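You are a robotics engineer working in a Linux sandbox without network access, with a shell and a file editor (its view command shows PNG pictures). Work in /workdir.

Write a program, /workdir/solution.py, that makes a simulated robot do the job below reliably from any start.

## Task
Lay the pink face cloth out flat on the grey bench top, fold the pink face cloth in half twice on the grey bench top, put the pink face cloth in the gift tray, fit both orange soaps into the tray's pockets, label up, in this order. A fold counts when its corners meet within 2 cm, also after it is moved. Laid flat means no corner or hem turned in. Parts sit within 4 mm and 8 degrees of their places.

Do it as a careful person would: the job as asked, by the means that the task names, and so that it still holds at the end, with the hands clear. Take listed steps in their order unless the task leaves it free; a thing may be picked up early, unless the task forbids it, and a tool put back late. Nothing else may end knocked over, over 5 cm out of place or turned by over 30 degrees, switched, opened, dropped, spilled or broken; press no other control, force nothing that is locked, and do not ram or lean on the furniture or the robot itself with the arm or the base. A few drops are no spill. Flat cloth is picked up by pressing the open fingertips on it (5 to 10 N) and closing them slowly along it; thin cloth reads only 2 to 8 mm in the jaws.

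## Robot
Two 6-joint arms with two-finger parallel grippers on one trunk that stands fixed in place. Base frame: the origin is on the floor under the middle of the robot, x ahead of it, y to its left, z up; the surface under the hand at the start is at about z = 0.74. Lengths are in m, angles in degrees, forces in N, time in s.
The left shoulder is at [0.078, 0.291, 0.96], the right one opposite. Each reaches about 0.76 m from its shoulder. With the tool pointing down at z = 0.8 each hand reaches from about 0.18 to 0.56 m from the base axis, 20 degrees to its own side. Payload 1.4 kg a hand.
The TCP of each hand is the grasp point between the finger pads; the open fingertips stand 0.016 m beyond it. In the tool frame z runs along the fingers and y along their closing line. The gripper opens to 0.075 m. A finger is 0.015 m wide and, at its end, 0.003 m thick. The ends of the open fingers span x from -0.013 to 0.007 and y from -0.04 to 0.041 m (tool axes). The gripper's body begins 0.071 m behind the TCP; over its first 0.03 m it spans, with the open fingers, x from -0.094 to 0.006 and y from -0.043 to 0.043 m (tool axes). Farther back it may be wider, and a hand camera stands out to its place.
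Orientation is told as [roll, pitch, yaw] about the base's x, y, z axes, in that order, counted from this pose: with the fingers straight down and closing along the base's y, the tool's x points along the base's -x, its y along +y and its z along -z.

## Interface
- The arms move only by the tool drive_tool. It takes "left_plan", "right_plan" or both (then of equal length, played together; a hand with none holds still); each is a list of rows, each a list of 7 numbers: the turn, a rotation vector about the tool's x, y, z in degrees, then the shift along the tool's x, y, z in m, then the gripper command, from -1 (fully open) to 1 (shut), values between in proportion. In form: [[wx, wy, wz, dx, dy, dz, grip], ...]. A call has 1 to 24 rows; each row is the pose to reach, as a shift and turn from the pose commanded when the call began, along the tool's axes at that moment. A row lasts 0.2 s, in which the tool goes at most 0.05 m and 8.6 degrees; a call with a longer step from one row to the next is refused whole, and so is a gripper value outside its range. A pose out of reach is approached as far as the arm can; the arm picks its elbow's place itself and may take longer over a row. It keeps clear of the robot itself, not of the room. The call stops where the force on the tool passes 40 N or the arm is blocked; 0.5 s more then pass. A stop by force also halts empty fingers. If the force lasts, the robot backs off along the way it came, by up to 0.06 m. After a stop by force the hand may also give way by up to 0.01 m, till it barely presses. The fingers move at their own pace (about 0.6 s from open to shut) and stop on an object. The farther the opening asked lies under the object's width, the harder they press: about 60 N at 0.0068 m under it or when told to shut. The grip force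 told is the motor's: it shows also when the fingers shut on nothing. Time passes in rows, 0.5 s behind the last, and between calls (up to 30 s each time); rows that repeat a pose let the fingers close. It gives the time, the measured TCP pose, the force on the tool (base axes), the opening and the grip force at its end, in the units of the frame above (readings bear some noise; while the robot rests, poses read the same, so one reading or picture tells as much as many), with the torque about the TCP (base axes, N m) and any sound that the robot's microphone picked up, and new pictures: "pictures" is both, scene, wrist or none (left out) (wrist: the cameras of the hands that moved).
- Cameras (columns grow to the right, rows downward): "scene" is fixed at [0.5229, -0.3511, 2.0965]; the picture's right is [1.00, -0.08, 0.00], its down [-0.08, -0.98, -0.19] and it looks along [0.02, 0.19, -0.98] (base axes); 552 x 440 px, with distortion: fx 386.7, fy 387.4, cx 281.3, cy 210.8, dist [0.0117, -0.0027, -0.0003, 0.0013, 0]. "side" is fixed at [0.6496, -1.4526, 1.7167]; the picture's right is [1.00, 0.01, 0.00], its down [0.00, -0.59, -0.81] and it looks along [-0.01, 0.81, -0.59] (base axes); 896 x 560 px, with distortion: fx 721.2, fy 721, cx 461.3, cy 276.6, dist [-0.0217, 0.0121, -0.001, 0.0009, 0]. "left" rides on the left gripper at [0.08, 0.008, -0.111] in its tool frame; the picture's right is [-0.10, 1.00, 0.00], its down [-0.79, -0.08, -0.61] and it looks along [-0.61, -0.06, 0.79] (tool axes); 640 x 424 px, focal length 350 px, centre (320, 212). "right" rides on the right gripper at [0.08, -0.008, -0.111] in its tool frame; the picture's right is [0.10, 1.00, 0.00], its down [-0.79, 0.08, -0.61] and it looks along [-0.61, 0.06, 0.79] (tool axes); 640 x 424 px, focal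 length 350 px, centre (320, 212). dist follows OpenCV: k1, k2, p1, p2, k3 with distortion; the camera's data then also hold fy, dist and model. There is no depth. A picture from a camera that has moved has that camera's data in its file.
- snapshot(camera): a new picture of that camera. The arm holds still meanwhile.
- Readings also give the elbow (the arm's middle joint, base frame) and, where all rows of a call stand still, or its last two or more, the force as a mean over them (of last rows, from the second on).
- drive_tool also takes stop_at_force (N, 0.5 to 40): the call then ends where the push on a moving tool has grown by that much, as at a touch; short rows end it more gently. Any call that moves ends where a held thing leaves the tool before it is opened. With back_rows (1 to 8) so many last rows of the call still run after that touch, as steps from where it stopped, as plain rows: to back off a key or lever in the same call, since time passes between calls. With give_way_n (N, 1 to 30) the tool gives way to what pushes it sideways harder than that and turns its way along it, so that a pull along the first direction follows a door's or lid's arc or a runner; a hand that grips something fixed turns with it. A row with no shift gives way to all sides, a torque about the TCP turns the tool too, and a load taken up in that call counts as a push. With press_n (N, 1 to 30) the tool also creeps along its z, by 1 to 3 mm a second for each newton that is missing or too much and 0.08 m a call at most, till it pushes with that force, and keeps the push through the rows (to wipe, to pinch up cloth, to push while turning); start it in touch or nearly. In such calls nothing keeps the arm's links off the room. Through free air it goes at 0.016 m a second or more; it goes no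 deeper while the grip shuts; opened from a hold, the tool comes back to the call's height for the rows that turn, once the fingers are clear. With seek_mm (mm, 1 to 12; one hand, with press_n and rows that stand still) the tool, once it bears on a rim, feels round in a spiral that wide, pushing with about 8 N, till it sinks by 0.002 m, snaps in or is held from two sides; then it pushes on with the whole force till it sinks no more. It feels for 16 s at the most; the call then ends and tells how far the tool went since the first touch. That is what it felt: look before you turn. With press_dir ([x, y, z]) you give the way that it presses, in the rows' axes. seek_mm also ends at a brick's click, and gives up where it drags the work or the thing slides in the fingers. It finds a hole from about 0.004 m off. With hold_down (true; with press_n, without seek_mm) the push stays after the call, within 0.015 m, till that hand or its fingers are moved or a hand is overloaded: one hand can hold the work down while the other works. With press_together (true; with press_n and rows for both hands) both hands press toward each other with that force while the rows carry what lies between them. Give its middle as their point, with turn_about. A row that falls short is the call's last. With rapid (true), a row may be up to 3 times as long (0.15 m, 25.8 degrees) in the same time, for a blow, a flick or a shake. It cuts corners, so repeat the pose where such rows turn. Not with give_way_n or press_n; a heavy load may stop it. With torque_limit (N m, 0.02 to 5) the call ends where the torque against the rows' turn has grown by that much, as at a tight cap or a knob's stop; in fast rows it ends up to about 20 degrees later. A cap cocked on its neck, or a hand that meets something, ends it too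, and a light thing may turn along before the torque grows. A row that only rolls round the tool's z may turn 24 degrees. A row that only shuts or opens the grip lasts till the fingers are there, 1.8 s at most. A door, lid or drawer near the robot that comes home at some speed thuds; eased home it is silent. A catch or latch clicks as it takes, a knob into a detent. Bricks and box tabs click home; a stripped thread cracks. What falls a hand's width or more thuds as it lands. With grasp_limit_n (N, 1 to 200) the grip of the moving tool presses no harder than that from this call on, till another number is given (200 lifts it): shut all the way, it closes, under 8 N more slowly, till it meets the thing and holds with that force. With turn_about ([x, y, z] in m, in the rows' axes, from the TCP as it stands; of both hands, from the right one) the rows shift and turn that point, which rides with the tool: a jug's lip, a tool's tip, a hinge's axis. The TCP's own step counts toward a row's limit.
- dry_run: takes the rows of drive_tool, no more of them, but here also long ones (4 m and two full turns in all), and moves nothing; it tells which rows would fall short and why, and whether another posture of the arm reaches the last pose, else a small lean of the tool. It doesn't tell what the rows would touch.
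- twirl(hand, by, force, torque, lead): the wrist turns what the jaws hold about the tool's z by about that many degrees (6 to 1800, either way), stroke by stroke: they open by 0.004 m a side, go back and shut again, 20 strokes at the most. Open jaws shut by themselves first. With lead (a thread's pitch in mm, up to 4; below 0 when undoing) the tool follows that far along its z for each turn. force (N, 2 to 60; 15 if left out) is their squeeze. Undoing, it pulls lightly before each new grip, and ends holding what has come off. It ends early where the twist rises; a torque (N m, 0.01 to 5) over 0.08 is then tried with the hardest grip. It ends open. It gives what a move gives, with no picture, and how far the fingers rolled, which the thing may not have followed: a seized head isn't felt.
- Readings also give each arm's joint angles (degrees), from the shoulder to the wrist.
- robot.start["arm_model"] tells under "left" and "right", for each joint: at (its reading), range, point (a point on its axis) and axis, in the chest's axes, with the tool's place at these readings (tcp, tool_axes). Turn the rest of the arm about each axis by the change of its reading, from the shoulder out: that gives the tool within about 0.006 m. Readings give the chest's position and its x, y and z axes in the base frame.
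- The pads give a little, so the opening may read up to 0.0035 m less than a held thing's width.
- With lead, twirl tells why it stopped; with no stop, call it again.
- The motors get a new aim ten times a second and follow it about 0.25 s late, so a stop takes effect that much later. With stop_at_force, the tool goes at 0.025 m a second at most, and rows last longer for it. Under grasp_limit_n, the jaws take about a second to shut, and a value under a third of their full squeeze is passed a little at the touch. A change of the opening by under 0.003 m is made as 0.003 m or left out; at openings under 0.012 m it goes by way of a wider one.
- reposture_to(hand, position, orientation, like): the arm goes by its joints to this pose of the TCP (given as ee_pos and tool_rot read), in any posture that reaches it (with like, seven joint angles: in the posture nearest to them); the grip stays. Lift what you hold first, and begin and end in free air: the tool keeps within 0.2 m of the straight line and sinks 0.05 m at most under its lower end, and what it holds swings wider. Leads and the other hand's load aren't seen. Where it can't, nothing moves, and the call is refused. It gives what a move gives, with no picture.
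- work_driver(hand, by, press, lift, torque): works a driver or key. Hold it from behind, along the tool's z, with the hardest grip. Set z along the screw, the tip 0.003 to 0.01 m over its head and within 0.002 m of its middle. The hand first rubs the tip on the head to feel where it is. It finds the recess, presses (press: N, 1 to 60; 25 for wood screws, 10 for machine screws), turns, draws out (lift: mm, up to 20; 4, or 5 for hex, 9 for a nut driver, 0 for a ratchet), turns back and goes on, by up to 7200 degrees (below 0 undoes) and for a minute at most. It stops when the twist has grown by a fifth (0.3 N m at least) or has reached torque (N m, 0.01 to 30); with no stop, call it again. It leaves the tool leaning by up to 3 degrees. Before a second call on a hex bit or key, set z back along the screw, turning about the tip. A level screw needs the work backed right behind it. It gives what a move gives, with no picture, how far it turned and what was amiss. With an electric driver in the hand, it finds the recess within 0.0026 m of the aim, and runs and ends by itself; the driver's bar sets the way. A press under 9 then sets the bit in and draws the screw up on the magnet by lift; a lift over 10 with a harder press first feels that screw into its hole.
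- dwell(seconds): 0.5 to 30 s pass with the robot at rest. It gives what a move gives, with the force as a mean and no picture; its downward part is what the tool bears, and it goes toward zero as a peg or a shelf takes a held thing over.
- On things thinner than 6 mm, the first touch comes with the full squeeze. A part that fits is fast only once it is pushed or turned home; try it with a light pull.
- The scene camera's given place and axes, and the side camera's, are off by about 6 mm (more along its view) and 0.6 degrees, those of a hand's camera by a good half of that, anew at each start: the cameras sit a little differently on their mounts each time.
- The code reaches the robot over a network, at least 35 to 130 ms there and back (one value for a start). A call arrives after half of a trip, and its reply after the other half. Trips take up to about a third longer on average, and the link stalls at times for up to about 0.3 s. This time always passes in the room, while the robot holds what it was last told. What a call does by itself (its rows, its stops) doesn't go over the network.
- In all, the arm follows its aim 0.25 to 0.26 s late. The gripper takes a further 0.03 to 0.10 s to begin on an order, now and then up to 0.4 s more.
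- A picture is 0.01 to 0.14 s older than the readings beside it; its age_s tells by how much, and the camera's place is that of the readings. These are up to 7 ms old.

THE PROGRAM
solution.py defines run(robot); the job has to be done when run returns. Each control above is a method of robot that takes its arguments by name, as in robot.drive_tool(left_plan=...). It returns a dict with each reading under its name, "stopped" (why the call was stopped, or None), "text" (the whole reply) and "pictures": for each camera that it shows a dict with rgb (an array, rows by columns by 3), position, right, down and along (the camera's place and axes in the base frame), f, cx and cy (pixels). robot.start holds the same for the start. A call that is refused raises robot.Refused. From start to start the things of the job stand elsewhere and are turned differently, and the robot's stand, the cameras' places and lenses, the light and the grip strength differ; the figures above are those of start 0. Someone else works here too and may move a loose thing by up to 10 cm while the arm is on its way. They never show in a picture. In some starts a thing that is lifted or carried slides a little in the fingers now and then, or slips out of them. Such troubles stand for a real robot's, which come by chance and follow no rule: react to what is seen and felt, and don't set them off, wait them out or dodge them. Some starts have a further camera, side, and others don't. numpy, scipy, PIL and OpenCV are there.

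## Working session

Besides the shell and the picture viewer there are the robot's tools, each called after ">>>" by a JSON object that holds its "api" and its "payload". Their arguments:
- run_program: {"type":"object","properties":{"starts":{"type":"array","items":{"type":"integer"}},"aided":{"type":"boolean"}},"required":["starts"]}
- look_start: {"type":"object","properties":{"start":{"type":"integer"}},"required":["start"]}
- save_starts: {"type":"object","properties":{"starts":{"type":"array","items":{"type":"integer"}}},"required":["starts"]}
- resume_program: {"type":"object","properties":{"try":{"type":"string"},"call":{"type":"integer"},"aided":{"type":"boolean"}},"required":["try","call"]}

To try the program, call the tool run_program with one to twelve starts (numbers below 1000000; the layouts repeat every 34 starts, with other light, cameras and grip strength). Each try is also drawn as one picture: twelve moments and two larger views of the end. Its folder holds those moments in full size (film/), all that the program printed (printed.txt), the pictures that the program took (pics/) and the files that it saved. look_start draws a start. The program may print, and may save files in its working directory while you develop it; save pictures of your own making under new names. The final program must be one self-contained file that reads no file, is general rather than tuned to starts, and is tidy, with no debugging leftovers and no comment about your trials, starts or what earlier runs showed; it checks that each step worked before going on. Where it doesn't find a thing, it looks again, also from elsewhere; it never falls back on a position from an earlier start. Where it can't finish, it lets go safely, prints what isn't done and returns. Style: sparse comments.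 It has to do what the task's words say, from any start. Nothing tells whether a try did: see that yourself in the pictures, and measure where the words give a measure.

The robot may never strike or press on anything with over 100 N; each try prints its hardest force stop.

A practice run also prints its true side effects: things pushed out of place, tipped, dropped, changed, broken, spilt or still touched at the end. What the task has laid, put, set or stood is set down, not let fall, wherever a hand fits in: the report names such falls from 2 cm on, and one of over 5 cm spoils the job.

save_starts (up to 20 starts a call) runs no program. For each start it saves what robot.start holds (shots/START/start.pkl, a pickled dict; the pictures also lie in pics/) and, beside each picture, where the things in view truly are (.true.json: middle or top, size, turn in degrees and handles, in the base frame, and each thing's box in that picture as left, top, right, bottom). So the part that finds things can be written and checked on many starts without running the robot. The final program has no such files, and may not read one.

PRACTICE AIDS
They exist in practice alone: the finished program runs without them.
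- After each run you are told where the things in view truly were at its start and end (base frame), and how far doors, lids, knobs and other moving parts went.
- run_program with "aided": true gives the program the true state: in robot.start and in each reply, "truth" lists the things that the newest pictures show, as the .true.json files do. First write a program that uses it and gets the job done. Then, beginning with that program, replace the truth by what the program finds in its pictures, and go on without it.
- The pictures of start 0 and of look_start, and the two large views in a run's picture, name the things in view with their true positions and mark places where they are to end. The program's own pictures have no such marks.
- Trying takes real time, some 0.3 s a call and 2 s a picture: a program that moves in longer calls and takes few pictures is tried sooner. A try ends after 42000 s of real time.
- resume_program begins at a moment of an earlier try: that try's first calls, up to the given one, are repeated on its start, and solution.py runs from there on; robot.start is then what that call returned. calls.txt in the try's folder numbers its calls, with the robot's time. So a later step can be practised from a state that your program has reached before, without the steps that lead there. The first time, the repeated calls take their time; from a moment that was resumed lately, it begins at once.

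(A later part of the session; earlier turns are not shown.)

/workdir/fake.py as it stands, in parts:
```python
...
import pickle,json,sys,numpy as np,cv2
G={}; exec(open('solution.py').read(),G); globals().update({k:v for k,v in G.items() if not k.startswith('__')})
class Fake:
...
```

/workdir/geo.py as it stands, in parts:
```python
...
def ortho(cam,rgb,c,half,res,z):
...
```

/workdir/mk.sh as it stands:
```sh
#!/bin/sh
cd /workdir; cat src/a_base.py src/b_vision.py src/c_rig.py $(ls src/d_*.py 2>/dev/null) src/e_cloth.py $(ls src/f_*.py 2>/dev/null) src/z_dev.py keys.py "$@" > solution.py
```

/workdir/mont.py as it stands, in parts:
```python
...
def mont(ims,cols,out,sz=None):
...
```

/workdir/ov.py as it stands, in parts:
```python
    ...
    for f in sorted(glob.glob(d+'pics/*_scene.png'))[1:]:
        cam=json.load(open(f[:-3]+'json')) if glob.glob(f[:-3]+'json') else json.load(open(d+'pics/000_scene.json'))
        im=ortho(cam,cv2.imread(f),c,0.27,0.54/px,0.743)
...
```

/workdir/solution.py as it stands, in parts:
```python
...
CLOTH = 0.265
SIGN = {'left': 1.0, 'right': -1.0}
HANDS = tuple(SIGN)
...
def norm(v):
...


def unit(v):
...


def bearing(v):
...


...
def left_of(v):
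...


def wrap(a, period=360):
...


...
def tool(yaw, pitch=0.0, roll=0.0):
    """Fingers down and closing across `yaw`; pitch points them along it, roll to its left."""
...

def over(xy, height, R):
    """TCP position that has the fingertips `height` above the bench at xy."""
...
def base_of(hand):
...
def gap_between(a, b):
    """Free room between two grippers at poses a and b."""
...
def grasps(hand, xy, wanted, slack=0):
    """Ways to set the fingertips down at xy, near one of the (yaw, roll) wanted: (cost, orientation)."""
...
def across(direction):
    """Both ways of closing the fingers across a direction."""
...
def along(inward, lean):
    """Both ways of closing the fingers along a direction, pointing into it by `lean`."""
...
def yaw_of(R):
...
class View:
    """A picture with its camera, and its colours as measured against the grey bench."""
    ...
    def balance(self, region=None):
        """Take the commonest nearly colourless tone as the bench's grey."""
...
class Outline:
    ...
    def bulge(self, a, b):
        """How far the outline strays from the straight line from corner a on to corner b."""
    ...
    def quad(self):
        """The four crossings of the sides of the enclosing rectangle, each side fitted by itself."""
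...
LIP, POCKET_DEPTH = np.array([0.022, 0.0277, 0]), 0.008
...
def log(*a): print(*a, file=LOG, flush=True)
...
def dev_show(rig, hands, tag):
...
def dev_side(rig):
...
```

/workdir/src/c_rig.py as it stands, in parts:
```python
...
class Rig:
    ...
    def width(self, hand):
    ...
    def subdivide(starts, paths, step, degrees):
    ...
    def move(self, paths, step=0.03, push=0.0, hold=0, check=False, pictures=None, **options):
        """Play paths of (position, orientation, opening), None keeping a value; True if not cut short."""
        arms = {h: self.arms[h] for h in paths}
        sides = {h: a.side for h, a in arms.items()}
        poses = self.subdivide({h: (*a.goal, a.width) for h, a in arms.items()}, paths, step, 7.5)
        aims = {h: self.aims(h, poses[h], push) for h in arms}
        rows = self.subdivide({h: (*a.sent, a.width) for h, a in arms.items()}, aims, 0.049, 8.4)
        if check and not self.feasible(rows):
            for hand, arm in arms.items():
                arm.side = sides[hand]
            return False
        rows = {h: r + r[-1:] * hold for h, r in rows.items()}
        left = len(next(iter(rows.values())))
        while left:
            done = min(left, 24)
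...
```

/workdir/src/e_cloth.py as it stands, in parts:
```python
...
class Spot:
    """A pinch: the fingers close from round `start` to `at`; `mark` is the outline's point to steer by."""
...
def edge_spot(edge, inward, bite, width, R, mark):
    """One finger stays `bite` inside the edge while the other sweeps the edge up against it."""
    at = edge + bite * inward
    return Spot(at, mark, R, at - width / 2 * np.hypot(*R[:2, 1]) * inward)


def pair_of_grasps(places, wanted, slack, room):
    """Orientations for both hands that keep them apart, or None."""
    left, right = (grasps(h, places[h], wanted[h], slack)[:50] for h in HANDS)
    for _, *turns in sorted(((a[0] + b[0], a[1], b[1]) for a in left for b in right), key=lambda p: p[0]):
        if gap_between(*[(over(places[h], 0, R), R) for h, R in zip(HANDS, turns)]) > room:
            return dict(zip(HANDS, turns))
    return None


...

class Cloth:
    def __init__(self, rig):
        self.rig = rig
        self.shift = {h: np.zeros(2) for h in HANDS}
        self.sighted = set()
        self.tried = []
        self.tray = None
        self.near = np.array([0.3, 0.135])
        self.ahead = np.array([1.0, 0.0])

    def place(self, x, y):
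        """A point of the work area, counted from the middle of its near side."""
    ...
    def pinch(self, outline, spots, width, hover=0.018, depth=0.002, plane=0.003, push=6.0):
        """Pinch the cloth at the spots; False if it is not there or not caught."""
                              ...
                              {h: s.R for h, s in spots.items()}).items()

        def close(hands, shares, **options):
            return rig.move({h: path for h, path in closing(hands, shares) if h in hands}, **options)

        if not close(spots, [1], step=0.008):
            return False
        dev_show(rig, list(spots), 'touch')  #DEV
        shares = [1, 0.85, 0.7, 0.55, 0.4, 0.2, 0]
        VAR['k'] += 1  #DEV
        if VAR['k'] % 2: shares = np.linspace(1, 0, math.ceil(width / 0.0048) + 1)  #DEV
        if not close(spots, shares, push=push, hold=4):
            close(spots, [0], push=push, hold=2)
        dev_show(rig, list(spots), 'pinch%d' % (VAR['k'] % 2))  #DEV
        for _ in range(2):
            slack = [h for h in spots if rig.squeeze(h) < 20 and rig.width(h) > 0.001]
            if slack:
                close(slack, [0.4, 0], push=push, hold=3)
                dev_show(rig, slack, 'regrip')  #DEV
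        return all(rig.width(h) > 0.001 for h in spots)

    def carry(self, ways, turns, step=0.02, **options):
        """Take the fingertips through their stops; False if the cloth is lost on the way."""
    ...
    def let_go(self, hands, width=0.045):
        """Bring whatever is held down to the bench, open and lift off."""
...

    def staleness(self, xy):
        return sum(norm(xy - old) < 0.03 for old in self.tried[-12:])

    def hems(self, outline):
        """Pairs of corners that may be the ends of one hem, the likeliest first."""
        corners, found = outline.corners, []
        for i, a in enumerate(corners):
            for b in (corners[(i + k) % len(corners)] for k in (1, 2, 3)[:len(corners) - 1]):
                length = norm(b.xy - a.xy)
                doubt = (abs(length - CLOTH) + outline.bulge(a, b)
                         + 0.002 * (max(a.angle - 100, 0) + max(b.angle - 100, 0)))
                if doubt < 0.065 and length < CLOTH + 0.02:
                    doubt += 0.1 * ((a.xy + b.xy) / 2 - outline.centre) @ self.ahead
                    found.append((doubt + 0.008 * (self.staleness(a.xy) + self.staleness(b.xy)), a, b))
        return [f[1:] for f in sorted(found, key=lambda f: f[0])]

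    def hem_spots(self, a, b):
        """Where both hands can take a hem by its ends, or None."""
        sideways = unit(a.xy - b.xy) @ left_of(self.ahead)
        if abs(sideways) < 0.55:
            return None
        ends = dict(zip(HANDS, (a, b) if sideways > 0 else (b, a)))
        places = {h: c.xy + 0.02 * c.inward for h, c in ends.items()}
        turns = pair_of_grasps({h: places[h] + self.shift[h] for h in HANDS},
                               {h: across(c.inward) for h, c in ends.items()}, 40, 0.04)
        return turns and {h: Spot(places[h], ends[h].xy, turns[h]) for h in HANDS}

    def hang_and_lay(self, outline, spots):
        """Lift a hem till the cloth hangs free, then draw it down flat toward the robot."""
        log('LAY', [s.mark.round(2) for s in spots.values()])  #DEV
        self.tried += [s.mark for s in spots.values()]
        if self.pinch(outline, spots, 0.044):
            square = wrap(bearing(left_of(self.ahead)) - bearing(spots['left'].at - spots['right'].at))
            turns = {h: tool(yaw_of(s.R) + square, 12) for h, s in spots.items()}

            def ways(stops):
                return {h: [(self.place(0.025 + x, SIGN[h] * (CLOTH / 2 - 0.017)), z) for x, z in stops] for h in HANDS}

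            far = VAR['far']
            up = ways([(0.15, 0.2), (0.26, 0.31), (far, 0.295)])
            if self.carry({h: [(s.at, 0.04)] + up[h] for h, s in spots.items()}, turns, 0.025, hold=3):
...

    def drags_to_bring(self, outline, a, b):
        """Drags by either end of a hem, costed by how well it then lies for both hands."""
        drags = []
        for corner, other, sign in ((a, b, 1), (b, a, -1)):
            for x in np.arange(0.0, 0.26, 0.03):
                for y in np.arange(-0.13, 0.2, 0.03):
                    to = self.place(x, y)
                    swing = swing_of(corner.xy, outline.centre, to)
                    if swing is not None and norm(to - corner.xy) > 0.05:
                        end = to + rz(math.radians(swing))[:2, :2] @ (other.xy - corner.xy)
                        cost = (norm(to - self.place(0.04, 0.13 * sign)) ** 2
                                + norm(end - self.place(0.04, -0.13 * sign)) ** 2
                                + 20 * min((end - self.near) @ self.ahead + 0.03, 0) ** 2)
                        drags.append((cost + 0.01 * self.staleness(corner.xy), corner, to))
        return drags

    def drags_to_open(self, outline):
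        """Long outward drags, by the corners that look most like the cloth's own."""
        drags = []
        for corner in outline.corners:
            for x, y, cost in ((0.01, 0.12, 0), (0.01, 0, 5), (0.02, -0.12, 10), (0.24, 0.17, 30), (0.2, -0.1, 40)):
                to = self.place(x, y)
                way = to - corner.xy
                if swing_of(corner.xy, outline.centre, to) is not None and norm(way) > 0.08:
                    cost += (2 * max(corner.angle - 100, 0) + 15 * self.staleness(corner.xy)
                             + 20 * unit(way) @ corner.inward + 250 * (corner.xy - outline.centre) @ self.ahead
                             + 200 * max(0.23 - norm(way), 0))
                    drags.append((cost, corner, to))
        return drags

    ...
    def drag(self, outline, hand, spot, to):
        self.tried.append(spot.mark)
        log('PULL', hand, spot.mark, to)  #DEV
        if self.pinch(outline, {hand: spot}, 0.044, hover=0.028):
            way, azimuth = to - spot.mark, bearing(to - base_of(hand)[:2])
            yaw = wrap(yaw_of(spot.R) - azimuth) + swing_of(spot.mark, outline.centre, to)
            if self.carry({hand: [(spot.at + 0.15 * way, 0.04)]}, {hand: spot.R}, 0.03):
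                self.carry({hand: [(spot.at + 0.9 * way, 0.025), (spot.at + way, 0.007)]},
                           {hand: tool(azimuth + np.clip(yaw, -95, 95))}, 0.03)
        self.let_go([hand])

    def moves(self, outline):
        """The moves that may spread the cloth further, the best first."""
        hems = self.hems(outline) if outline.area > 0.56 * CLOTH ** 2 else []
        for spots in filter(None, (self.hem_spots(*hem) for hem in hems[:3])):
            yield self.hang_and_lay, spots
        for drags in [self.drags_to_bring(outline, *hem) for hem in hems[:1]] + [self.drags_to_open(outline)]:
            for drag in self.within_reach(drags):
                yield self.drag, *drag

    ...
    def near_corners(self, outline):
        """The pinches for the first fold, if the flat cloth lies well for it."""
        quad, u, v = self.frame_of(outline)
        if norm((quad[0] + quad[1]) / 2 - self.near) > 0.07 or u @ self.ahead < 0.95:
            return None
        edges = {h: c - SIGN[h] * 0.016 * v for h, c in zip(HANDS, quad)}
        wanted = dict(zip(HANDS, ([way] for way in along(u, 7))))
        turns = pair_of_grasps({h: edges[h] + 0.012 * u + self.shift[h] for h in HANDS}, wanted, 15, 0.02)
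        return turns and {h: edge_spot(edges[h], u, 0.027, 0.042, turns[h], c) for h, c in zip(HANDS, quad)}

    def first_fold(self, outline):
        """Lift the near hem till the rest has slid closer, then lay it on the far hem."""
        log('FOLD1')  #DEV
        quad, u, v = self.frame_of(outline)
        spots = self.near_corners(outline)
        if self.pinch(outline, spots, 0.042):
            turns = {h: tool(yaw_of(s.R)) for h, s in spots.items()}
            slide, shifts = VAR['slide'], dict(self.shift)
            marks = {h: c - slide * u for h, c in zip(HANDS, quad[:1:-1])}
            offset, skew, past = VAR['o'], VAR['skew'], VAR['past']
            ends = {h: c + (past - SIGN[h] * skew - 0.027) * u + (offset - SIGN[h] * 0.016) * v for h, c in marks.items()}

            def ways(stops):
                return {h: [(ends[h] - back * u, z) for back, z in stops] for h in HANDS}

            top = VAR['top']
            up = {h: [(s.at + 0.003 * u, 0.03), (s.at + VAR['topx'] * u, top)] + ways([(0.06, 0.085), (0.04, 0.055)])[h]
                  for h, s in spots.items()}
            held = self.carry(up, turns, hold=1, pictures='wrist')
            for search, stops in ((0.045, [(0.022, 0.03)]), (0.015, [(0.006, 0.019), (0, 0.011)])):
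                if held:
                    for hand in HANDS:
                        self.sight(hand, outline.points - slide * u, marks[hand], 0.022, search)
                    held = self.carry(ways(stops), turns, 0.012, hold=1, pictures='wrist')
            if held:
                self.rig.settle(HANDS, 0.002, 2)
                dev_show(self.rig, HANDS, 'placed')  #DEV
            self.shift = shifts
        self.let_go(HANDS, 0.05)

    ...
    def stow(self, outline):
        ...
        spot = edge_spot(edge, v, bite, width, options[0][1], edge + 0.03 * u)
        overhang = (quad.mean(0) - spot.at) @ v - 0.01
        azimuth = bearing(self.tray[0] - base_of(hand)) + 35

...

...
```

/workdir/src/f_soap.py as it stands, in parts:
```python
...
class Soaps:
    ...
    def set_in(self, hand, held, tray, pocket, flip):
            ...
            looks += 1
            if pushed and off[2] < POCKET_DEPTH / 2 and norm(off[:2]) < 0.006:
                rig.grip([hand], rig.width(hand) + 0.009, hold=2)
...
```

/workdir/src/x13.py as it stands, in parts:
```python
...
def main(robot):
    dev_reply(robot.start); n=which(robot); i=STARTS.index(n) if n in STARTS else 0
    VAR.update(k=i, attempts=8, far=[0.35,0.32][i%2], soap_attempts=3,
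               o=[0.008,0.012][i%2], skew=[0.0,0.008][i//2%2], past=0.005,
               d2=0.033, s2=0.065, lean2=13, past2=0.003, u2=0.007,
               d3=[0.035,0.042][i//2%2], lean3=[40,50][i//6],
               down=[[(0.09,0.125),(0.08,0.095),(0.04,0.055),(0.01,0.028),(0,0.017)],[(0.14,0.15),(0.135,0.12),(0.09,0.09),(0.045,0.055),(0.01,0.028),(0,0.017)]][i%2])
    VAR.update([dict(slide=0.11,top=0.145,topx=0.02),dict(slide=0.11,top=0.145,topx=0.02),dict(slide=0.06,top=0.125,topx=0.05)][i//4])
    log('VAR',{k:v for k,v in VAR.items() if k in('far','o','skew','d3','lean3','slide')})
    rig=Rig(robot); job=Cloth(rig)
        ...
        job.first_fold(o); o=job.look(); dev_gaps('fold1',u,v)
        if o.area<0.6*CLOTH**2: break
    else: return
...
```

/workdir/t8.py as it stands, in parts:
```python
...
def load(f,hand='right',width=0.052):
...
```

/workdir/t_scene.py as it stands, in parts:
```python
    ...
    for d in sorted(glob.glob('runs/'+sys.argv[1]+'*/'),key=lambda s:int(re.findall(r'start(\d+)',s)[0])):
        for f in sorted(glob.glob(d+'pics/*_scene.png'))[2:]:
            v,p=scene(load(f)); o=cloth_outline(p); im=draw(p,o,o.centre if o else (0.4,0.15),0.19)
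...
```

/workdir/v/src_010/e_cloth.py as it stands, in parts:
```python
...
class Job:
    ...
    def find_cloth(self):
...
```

View /workdir/v/m0.png

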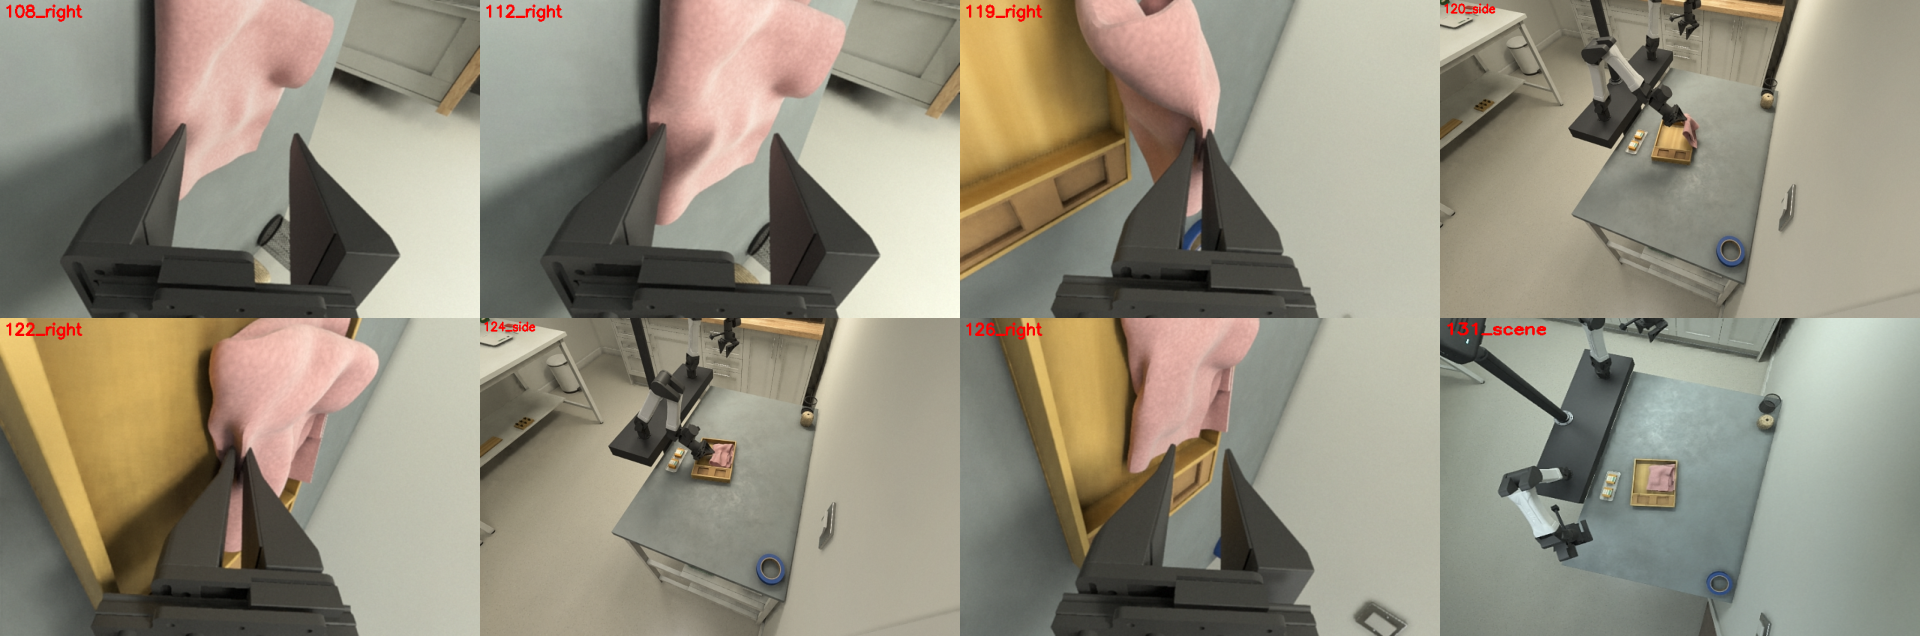

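```bash
cd /workdir && python3 - <<'EOF'
def sub(f,a,b,n=1):
    s=open(f).read(); assert a in s,(f,a); open(f,'w').write(s.replace(a,b,n))
def between(f,a,b,new):
    s=open(f).read(); i=s.index(a); j=s.index(b,i); open(f,'w').write(s[:i]+new+s[j:])
E='src/e_cloth.py'; C='src/c_rig.py'; F='src/f_soap.py'
sub(C,"        poses = self.subdivide({h: (*a.goal, a.width) for h, a in arms.items()}, paths, step, 7.5)\n",
"        pace = 3 if options.get('rapid') else 1\n        poses = self.subdivide({h: (*a.goal, a.width) for h, a in arms.items()}, paths, step, 7.5 * pace)\n")
sub(C,"aims, 0.049, 8.4)","aims, 0.049 * pace, 8.4 * pace)")
sub(F,"off[2] < POCKET_DEPTH / 2 and norm(off[:2]) < 0.006","off[2] < POCKET_DEPTH - 0.0028 and abs(off[:2]).max() < 0.0035")
sub(E,"    return Spot(at, mark, R, at - width / 2 * np.hypot(*R[:2, 1]) * inward)","    half = width / 2 * np.hypot(*R[:2, 1])\n    return Spot(at, mark, R, at - max(half, bite + 0.012 - half) * inward)")
between(E,"def pair_of_grasps","class Cloth",'''def pair_of_grasps(places, options, room):
    """The cheapest orientations for both hands that keep them apart: (cost, orientations), or None."""
    left, right = (options[h][:50] for h in HANDS)
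    for cost, *turns in sorted(((a[0] + b[0], a[1], b[1]) for a in left for b in right), key=lambda p: p[0]):
        if gap_between(*[(over(places[h], 0, R), R) for h, R in zip(HANDS, turns)]) > room:
            return cost, dict(zip(HANDS, turns))
    return None


def swing_of(point, centre, to):
    """How far the cloth turns, like a trailer, when it is dragged by a point, and how much it may buckle."""
    angle = wrap(bearing(centre - point) - bearing(point - to))
    left = math.atan(math.tan(math.radians(angle / 2)) * math.exp(-norm(to - point) / 0.25))
    return 2 * math.degrees(left) - angle, max(abs(angle) - 65, 0)


''')
sub(E,"        self.tried = []\n","        self.tried, self.doubled = [], []\n")
between(E,"        shares = [1, 0.85","        for _ in range(2):",'''        if not close(spots, np.linspace(1, 0, math.ceil(width / 0.0048) + 1), push=push, hold=4):
            close(spots, [0], push=push, hold=2)
        dev_show(rig, list(spots), 'pinch')  #DEV
''')
between(E,"    def staleness","    def drags_to_bring",'''    def staleness(self, xy):
        return sum(norm(xy - old) < 0.03 for old in self.tried[-10:] + 4 * self.doubled)

    def hems(self, outline):
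        """Pairs of corners that may be the ends of one hem: (doubt, corner, next corner), the likeliest first."""
        corners, found = outline.corners, []
        for i, a in enumerate(corners):
            for b in (corners[(i + k) % len(corners)] for k in (1, 2, 3)[:len(corners) - 1]):
                length = norm(b.xy - a.xy)
                doubt = (abs(length - CLOTH) + outline.bulge(a, b)
                         + 0.002 * (max(a.angle - 100, 0) + max(b.angle - 100, 0)))
                if doubt < 0.065 and length < CLOTH + 0.02:
                    found.append((1000 * doubt + 5 * (self.staleness(a.xy) + self.staleness(b.xy)), a, b))
        return sorted(found, key=lambda f: f[0])

    def lay_stop(self, hand, x, z):
        return self.place(0.025 + x, SIGN[hand] * (CLOTH / 2 - 0.018)), z

    def hem_holds(self, a, b):
        """Ways for both hands to take a hem by its ends: (cost, spots, orientations at the end)."""
        inward = left_of(unit(b.xy - a.xy))
        for pair, by_edge in itertools.product(((a, b), (b, a)), (True, False)):
            ends, side = dict(zip(HANDS, pair)), unit(pair[0].xy - pair[1].xy)
            square = wrap(bearing(left_of(self.ahead)) - bearing(side))
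            if abs(square) > 110:
                continue
            if by_edge:
                places = {h: c.xy - SIGN[h] * 0.018 * side + 0.012 * inward for h, c in ends.items()}
                options = {h: grasps(h, places[h] + self.shift[h], along(inward, 7), 20) for h in HANDS}
            else:
                places = {h: c.xy + 0.02 * c.inward for h, c in ends.items()}
                options = {h: grasps(h, places[h] + self.shift[h], across(c.inward), 40) for h, c in ends.items()}
            for hand in HANDS:
                xy, z = self.lay_stop(hand, 0, 0)
                finals = [tool(yaw_of(R) + square, 12) for _, R in options[hand]]
                options[hand] = [o for o, R in zip(options[hand], finals)
                                 if abs(wrap(yaw_of(R) - bearing(xy - base_of(hand)[:2]))) < 106]
            found = pair_of_grasps(places, options, 0.025)
            if found:
                cost, turns = found
                spots = {h: edge_spot(places[h] - 0.012 * inward, inward, 0.028, 0.044, turns[h], c.xy) if by_edge
                         else Spot(places[h], c.xy, turns[h]) for h, c in ends.items()}
                cost = 0.2 * cost + 0.1 * abs(square) + (0 if by_edge else VAR['corner'] + 20 * (pair[0] is b))
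                yield cost, spots, {h: tool(yaw_of(turns[h]) + square, 12) for h in HANDS}

    def hang_and_lay(self, outline, spots, turns):
        """Lift a hem till the cloth hangs free, then draw it down flat toward the robot."""
        VAR['k'] += 1  #DEV
        log('LAY', 'corner' if spots['left'].at is spots['left'].start else 'edge', 'rapid' * (VAR['k'] % 2), *[s.mark.round(2) for s in spots.values()])  #DEV

        def ways(stops):
            return {h: [self.lay_stop(h, x, z) for x, z in stops] for h in HANDS}

        marks = [s.mark for s in spots.values()]
        self.tried += marks
        if self.pinch(outline, spots, 0.044):
            doubled = [s.mark for h, s in spots.items() if self.rig.width(h) > 0.0051]
            if doubled and len(self.doubled) < 3:
                log('NOTE doubled')  #DEV
                self.doubled += doubled
                return self.let_go(HANDS)
            self.doubled = []
            up = ways([(0.15, 0.2), (0.26, 0.31), (0.34, 0.295)])
            if (self.carry({h: [(s.at, 0.05)] for h, s in spots.items()}, {h: s.R for h, s in spots.items()})
                    and self.carry(up, turns, 0.03, hold=3)):
                dev_side(self.rig)  #DEV
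                if VAR['k'] % 2:
                    self.carry(ways([(0.34, 0.275), (0.34, 0.275), (0.25, 0.24), (0.16, 0.165), (0.095, 0.09), (0.06, 0.055),
                                     (0.035, 0.032), (0.015, 0.017), (0, 0.008)]), turns, 0.12, rapid=True)
                else:
                    self.carry(ways([(0.34, 0.26), (0.22, 0.21), (0.13, 0.11), (0.045, 0.035), (0, 0.008)]), turns, 0.03)
        self.let_go(HANDS)

''')
sub(E,'''                    swing = swing_of(corner.xy, outline.centre, to)
                    if swing is not None and norm(to - corner.xy) > 0.05:''','''                    swing, buckle = swing_of(corner.xy, outline.centre, to)
                    if buckle < 20 and norm(to - corner.xy) > 0.05:''')
sub(E,"drags.append((cost + 0.01 * self.staleness(corner.xy), corner, to))","drags.append((cost + 0.01 * self.staleness(corner.xy) + 0.001 * buckle, corner, to))")
between(E,"            for x, y, cost in ((0.01, 0.12, 0)","        return drags\n\n    def within",'''            for x, y, cost in ((0.01, 0.12, 0), (0.01, 0, 5), (0.02, -0.12, 10), (0.24, 0.17, 30), (0.2, -0.1, 40)):
                to = self.place(x, y)
                way = to - corner.xy
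                if norm(way) > 0.08:
                    cost += (2 * max(corner.angle - 100, 0) + 15 * self.staleness(corner.xy)
                             + 20 * unit(way) @ corner.inward + 250 * (corner.xy - outline.centre) @ self.ahead
                             + 200 * max(0.23 - norm(way), 0) + 1.5 * swing_of(corner.xy, outline.centre, to)[1])
                    drags.append((cost, corner, to))
''')
sub(E,"+ swing_of(spot.mark, outline.centre, to)\n","+ swing_of(spot.mark, outline.centre, to)[0]\n")
sub(E,"        self.tried.append(spot.mark)\n","        self.tried.append(spot.mark)\n        self.doubled = []\n")
between(E,"        for spots in filter(None, (self.hem_spots","            for drag in self.within",'''        holds = [(doubt + cost, *hold) for doubt, *hem in hems[:4] for cost, *hold in self.hem_holds(*hem)]
        log('  holds', [round(h[0]) for h in holds], [round(h[0]) for h in hems])  #DEV
        for cost, *hold in sorted(holds, key=lambda h: h[0])[:3]:
            if cost < hems[0][0] + 55:
                yield self.hang_and_lay, *hold
        for drags in [self.drags_to_bring(outline, *hem[1:]) for hem in hems[:1]] + [self.drags_to_open(outline)]:
''')
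sub(E,'''        turns = pair_of_grasps({h: edges[h] + 0.012 * u + self.shift[h] for h in HANDS}, wanted, 15, 0.02)
        return turns and {h: edge_spot(edges[h], u, 0.027, 0.042, turns[h], c) for h, c in zip(HANDS, quad)}''',
'''        places = {h: edges[h] + 0.012 * u + self.shift[h] for h in HANDS}
        found = pair_of_grasps(places, {h: grasps(h, places[h], wanted[h], 15) for h in HANDS}, 0.02)
        return found and {h: edge_spot(edges[h], u, 0.027, 0.042, found[1][h], c) for h, c in zip(HANDS, quad)}''')
sub(E,"((0.045, [(0.022, 0.03)])","((0.05, [(0.022, 0.03)])")
sub(E,"(quad.mean(0) - spot.at) @ v - 0.01","(quad.mean(0) - spot.at) @ v + 0.003")
X='src/x13.py'
sub(X,"attempts=8, far=[0.35,0.32][i%2],","attempts=10, corner=[15,15,-15][i%3],")
sub(X,"[dict(slide=0.11,top=0.145,topx=0.02),dict(slide=0.11,top=0.145,topx=0.02),dict(slide=0.06,top=0.125,topx=0.05)]","[dict(slide=0.065,top=0.145,topx=0.0),dict(slide=0.045,top=0.145,topx=0.02),dict(slide=0.0,top=0.11,topx=0.08)]")
sub(X,"('far','o'","('corner','o'")
sub(X,"if o.area<0.6*CLOTH**2","if o.area<0.58*CLOTH**2")
sub(X,"d3=[0.035,0.042]","d3=[0.03,0.04]")
EOF
cat > t10.py <<'EOF'
# which move would be chosen on saved scene pictures
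import glob,json,re,sys,time,pickle
G={}; exec(open('solution.py').read(),G); globals().update({k:v for k,v in G.items() if not k.startswith('__')})
from mont import mont
from geo import ortho
VAR.update(corner=15); ims=[]
for a in sys.argv[2:]:
    n,k=a.split(':'); d=f'runs/{sys.argv[1]}_start{n}/pics/'; cam=json.load(open(d+'000_scene.json')); im=cv2.imread(d+k+'_scene.png'); v=View(dict(cam,rgb=im[...,::-1])); v.balance(); o=find_cloth(v)
    job=Cloth(None); t=time.time(); m=next(job.moves(o)); c=(0.42,0.14); res=0.54/240; I=ortho(cam,im,c,0.27,res,0.743)
    P=lambda xy:(int(120-(xy[1]-c[1])/res),int(120-(xy[0]-c[0])/res))
    if m[0].__name__=='drag': cv2.arrowedLine(I,P(m[2].mark),P(m[3]),(255,0,0),2); txt='drag'
    else:
        for h,s in m[1].items():
            cv2.line(I,P(s.start-0.022*s.R[:2,1]),P(s.start+0.022*s.R[:2,1]),(255,0,0) if h=='left' else (0,160,0),2); cv2.circle(I,P(s.start+0.08*s.R[:2,0]-0.11*s.R[:2,2]),3,(255,0,0) if h=='left' else (0,160,0),-1)
        txt=' '.join(f"{math.degrees(math.acos(-s.R[2,2])):.0f}" for s in m[1].values())
    cv2.putText(I,a+' '+txt+f' {time.time()-t:.1f}s',(3,16),0,0.5,(0,0,255),1); ims.append(I)
mont(ims,8,'v/m0.png')
EOF
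./mk.sh src/x13.py && python3 t10.py 013 2:023 2:045 2:097 3:022 3:042 3:077 4:024 5:023 5:060 5:113 8:025 9:022 10:024 10:070 10:121 12:032 12:052 19:024 19:043 22:023 22:043 22:097 26:024 33:024 && grep holds log.txt | tr -d ' ' | tr '\n' ' '; python3 fake.py 4; grep -A8 EXC log.txt
```

```text
holds[][17,50] holds[21,33,77,106][14,59] holds[23,59,19,31][14,15] holds[48,79][27,55] holds[59,67,112][10,43,59] holds[24,57][8,14,35] holds[27,38,62,95][16,45] holds[72][17,47] holds[26,39,81,111][18,64] holds[8,19,14,53][4,9] holds[40,73][22] holds[82][26,50] holds[][23,47] holds[18,56,17,28,79,92][10,13,42,42] holds[13,49][10,52] holds[34,67][15] holds[35,50][25] holds[][28] holds[26,60][9,14,30] holds[][] holds[51,81,81,93][32,60] holds[22,33,43,82,96,112][17,38,62] holds[][] holds[35,68][19] 4 46.60000000000001
  | EXC   File "<string>", line 1587, in run
  File "<string>", line 1572, in main
  File "<string>", line 1203, in spread
  File "<string>", line 1116, in hang_and_lay
  File "<string>", line 1030, in carry
  File "<string>", line 545, in move
  File "/workdir/fake.py", line 18, in drive_tool
    assert np.linalg.norm(np.diff(np.vstack([np.zeros(3),rows[:,3:6]]),axis=0),axis=1).max()<=0.05
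           ^^^^^^^^^^^^^^^^^^^^^^^^^^^^^^^^^^^^^^^^^^^^^^^^^^^^^^^^^^^^^^^^^^^^^^^^^^^^^^^^^^^^^^^
```

```bash
cd /workdir; ls; ls src runs; wc -l src/*.py; cat mk.sh
```

```text
__pycache__
cs.py
e1.py
e2.py
e3.py
e4.py
e5.py
e6.py
ex.py
fake.py
geo.py
keys.py
kin.py
lib0.py
lib1.py
log.txt
mk.sh
mont.py
ov.py
pics
pv.py
runs
shots
sm.sh
solution.py
src
start0
sv.py
t1.py
t10.py
t2.py
t3.py
t4.py
t5.py
t6.py
t7.py
t8.py
t9.py
t_scene.py
t_tips.py
tl.py
v
runs:
003_start0
004_start0
004_start26
004_start7
005_start0
005_start1
005_start11
005_start17
005_start20
005_start21
005_start22
005_start26
005_start33
005_start4
005_start7
005_start8
006_start0
006_start1
006_start11
006_start17
006_start20
006_start21
006_start22
006_start26
006_start33
006_start4
006_start7
006_start8
007_start0
007_start1
007_start11
007_start17
007_start20
007_start21
007_start22
007_start26
007_start33
007_start4
007_start7
007_start8
008_start0
008_start1
008_start2
008_start3
008_start4
008_start5
009_start10
009_start12
009_start19
009_start2
009_start22
009_start26
009_start3
009_start33
009_start4
009_start5
009_start8
009_start9
010_start10
010_start12
010_start19
010_start2
010_start22
010_start26
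010_start3
010_start33
010_start4
010_start5
010_start8
010_start9
011_start0
011_start1
011_start13
011_start16
011_start19
011_start28
011_start33
011_start8
012_start0
012_start1
012_start13
012_start16
012_start19
012_start22
013_start10
013_start12
013_start19
013_start2
013_start22
013_start26
013_start3
013_start33
013_start4
013_start5
013_start8
013_start9

src:
a_base.py
b_vision.py
c_rig.py
d_things.py
e_cloth.py
f_soap.py
x10.py
x11.py
x12.py
x13.py
x9.py
z_dev.py
  199 src/a_base.py
  242 src/b_vision.py
  256 src/c_rig.py
  197 src/d_things.py
  422 src/e_cloth.py
  200 src/f_soap.py
   21 src/x10.py
    6 src/x11.py
   38 src/x12.py
   30 src/x13.py
   21 src/x9.py
   41 src/z_dev.py
 1673 total
#!/bin/sh
cd /workdir; cat src/a_base.py src/b_vision.py src/c_rig.py $(ls src/d_*.py 2>/dev/null) src/e_cloth.py $(ls src/f_*.py 2>/dev/null) src/z_dev.py keys.py "$@" > solution.py
```

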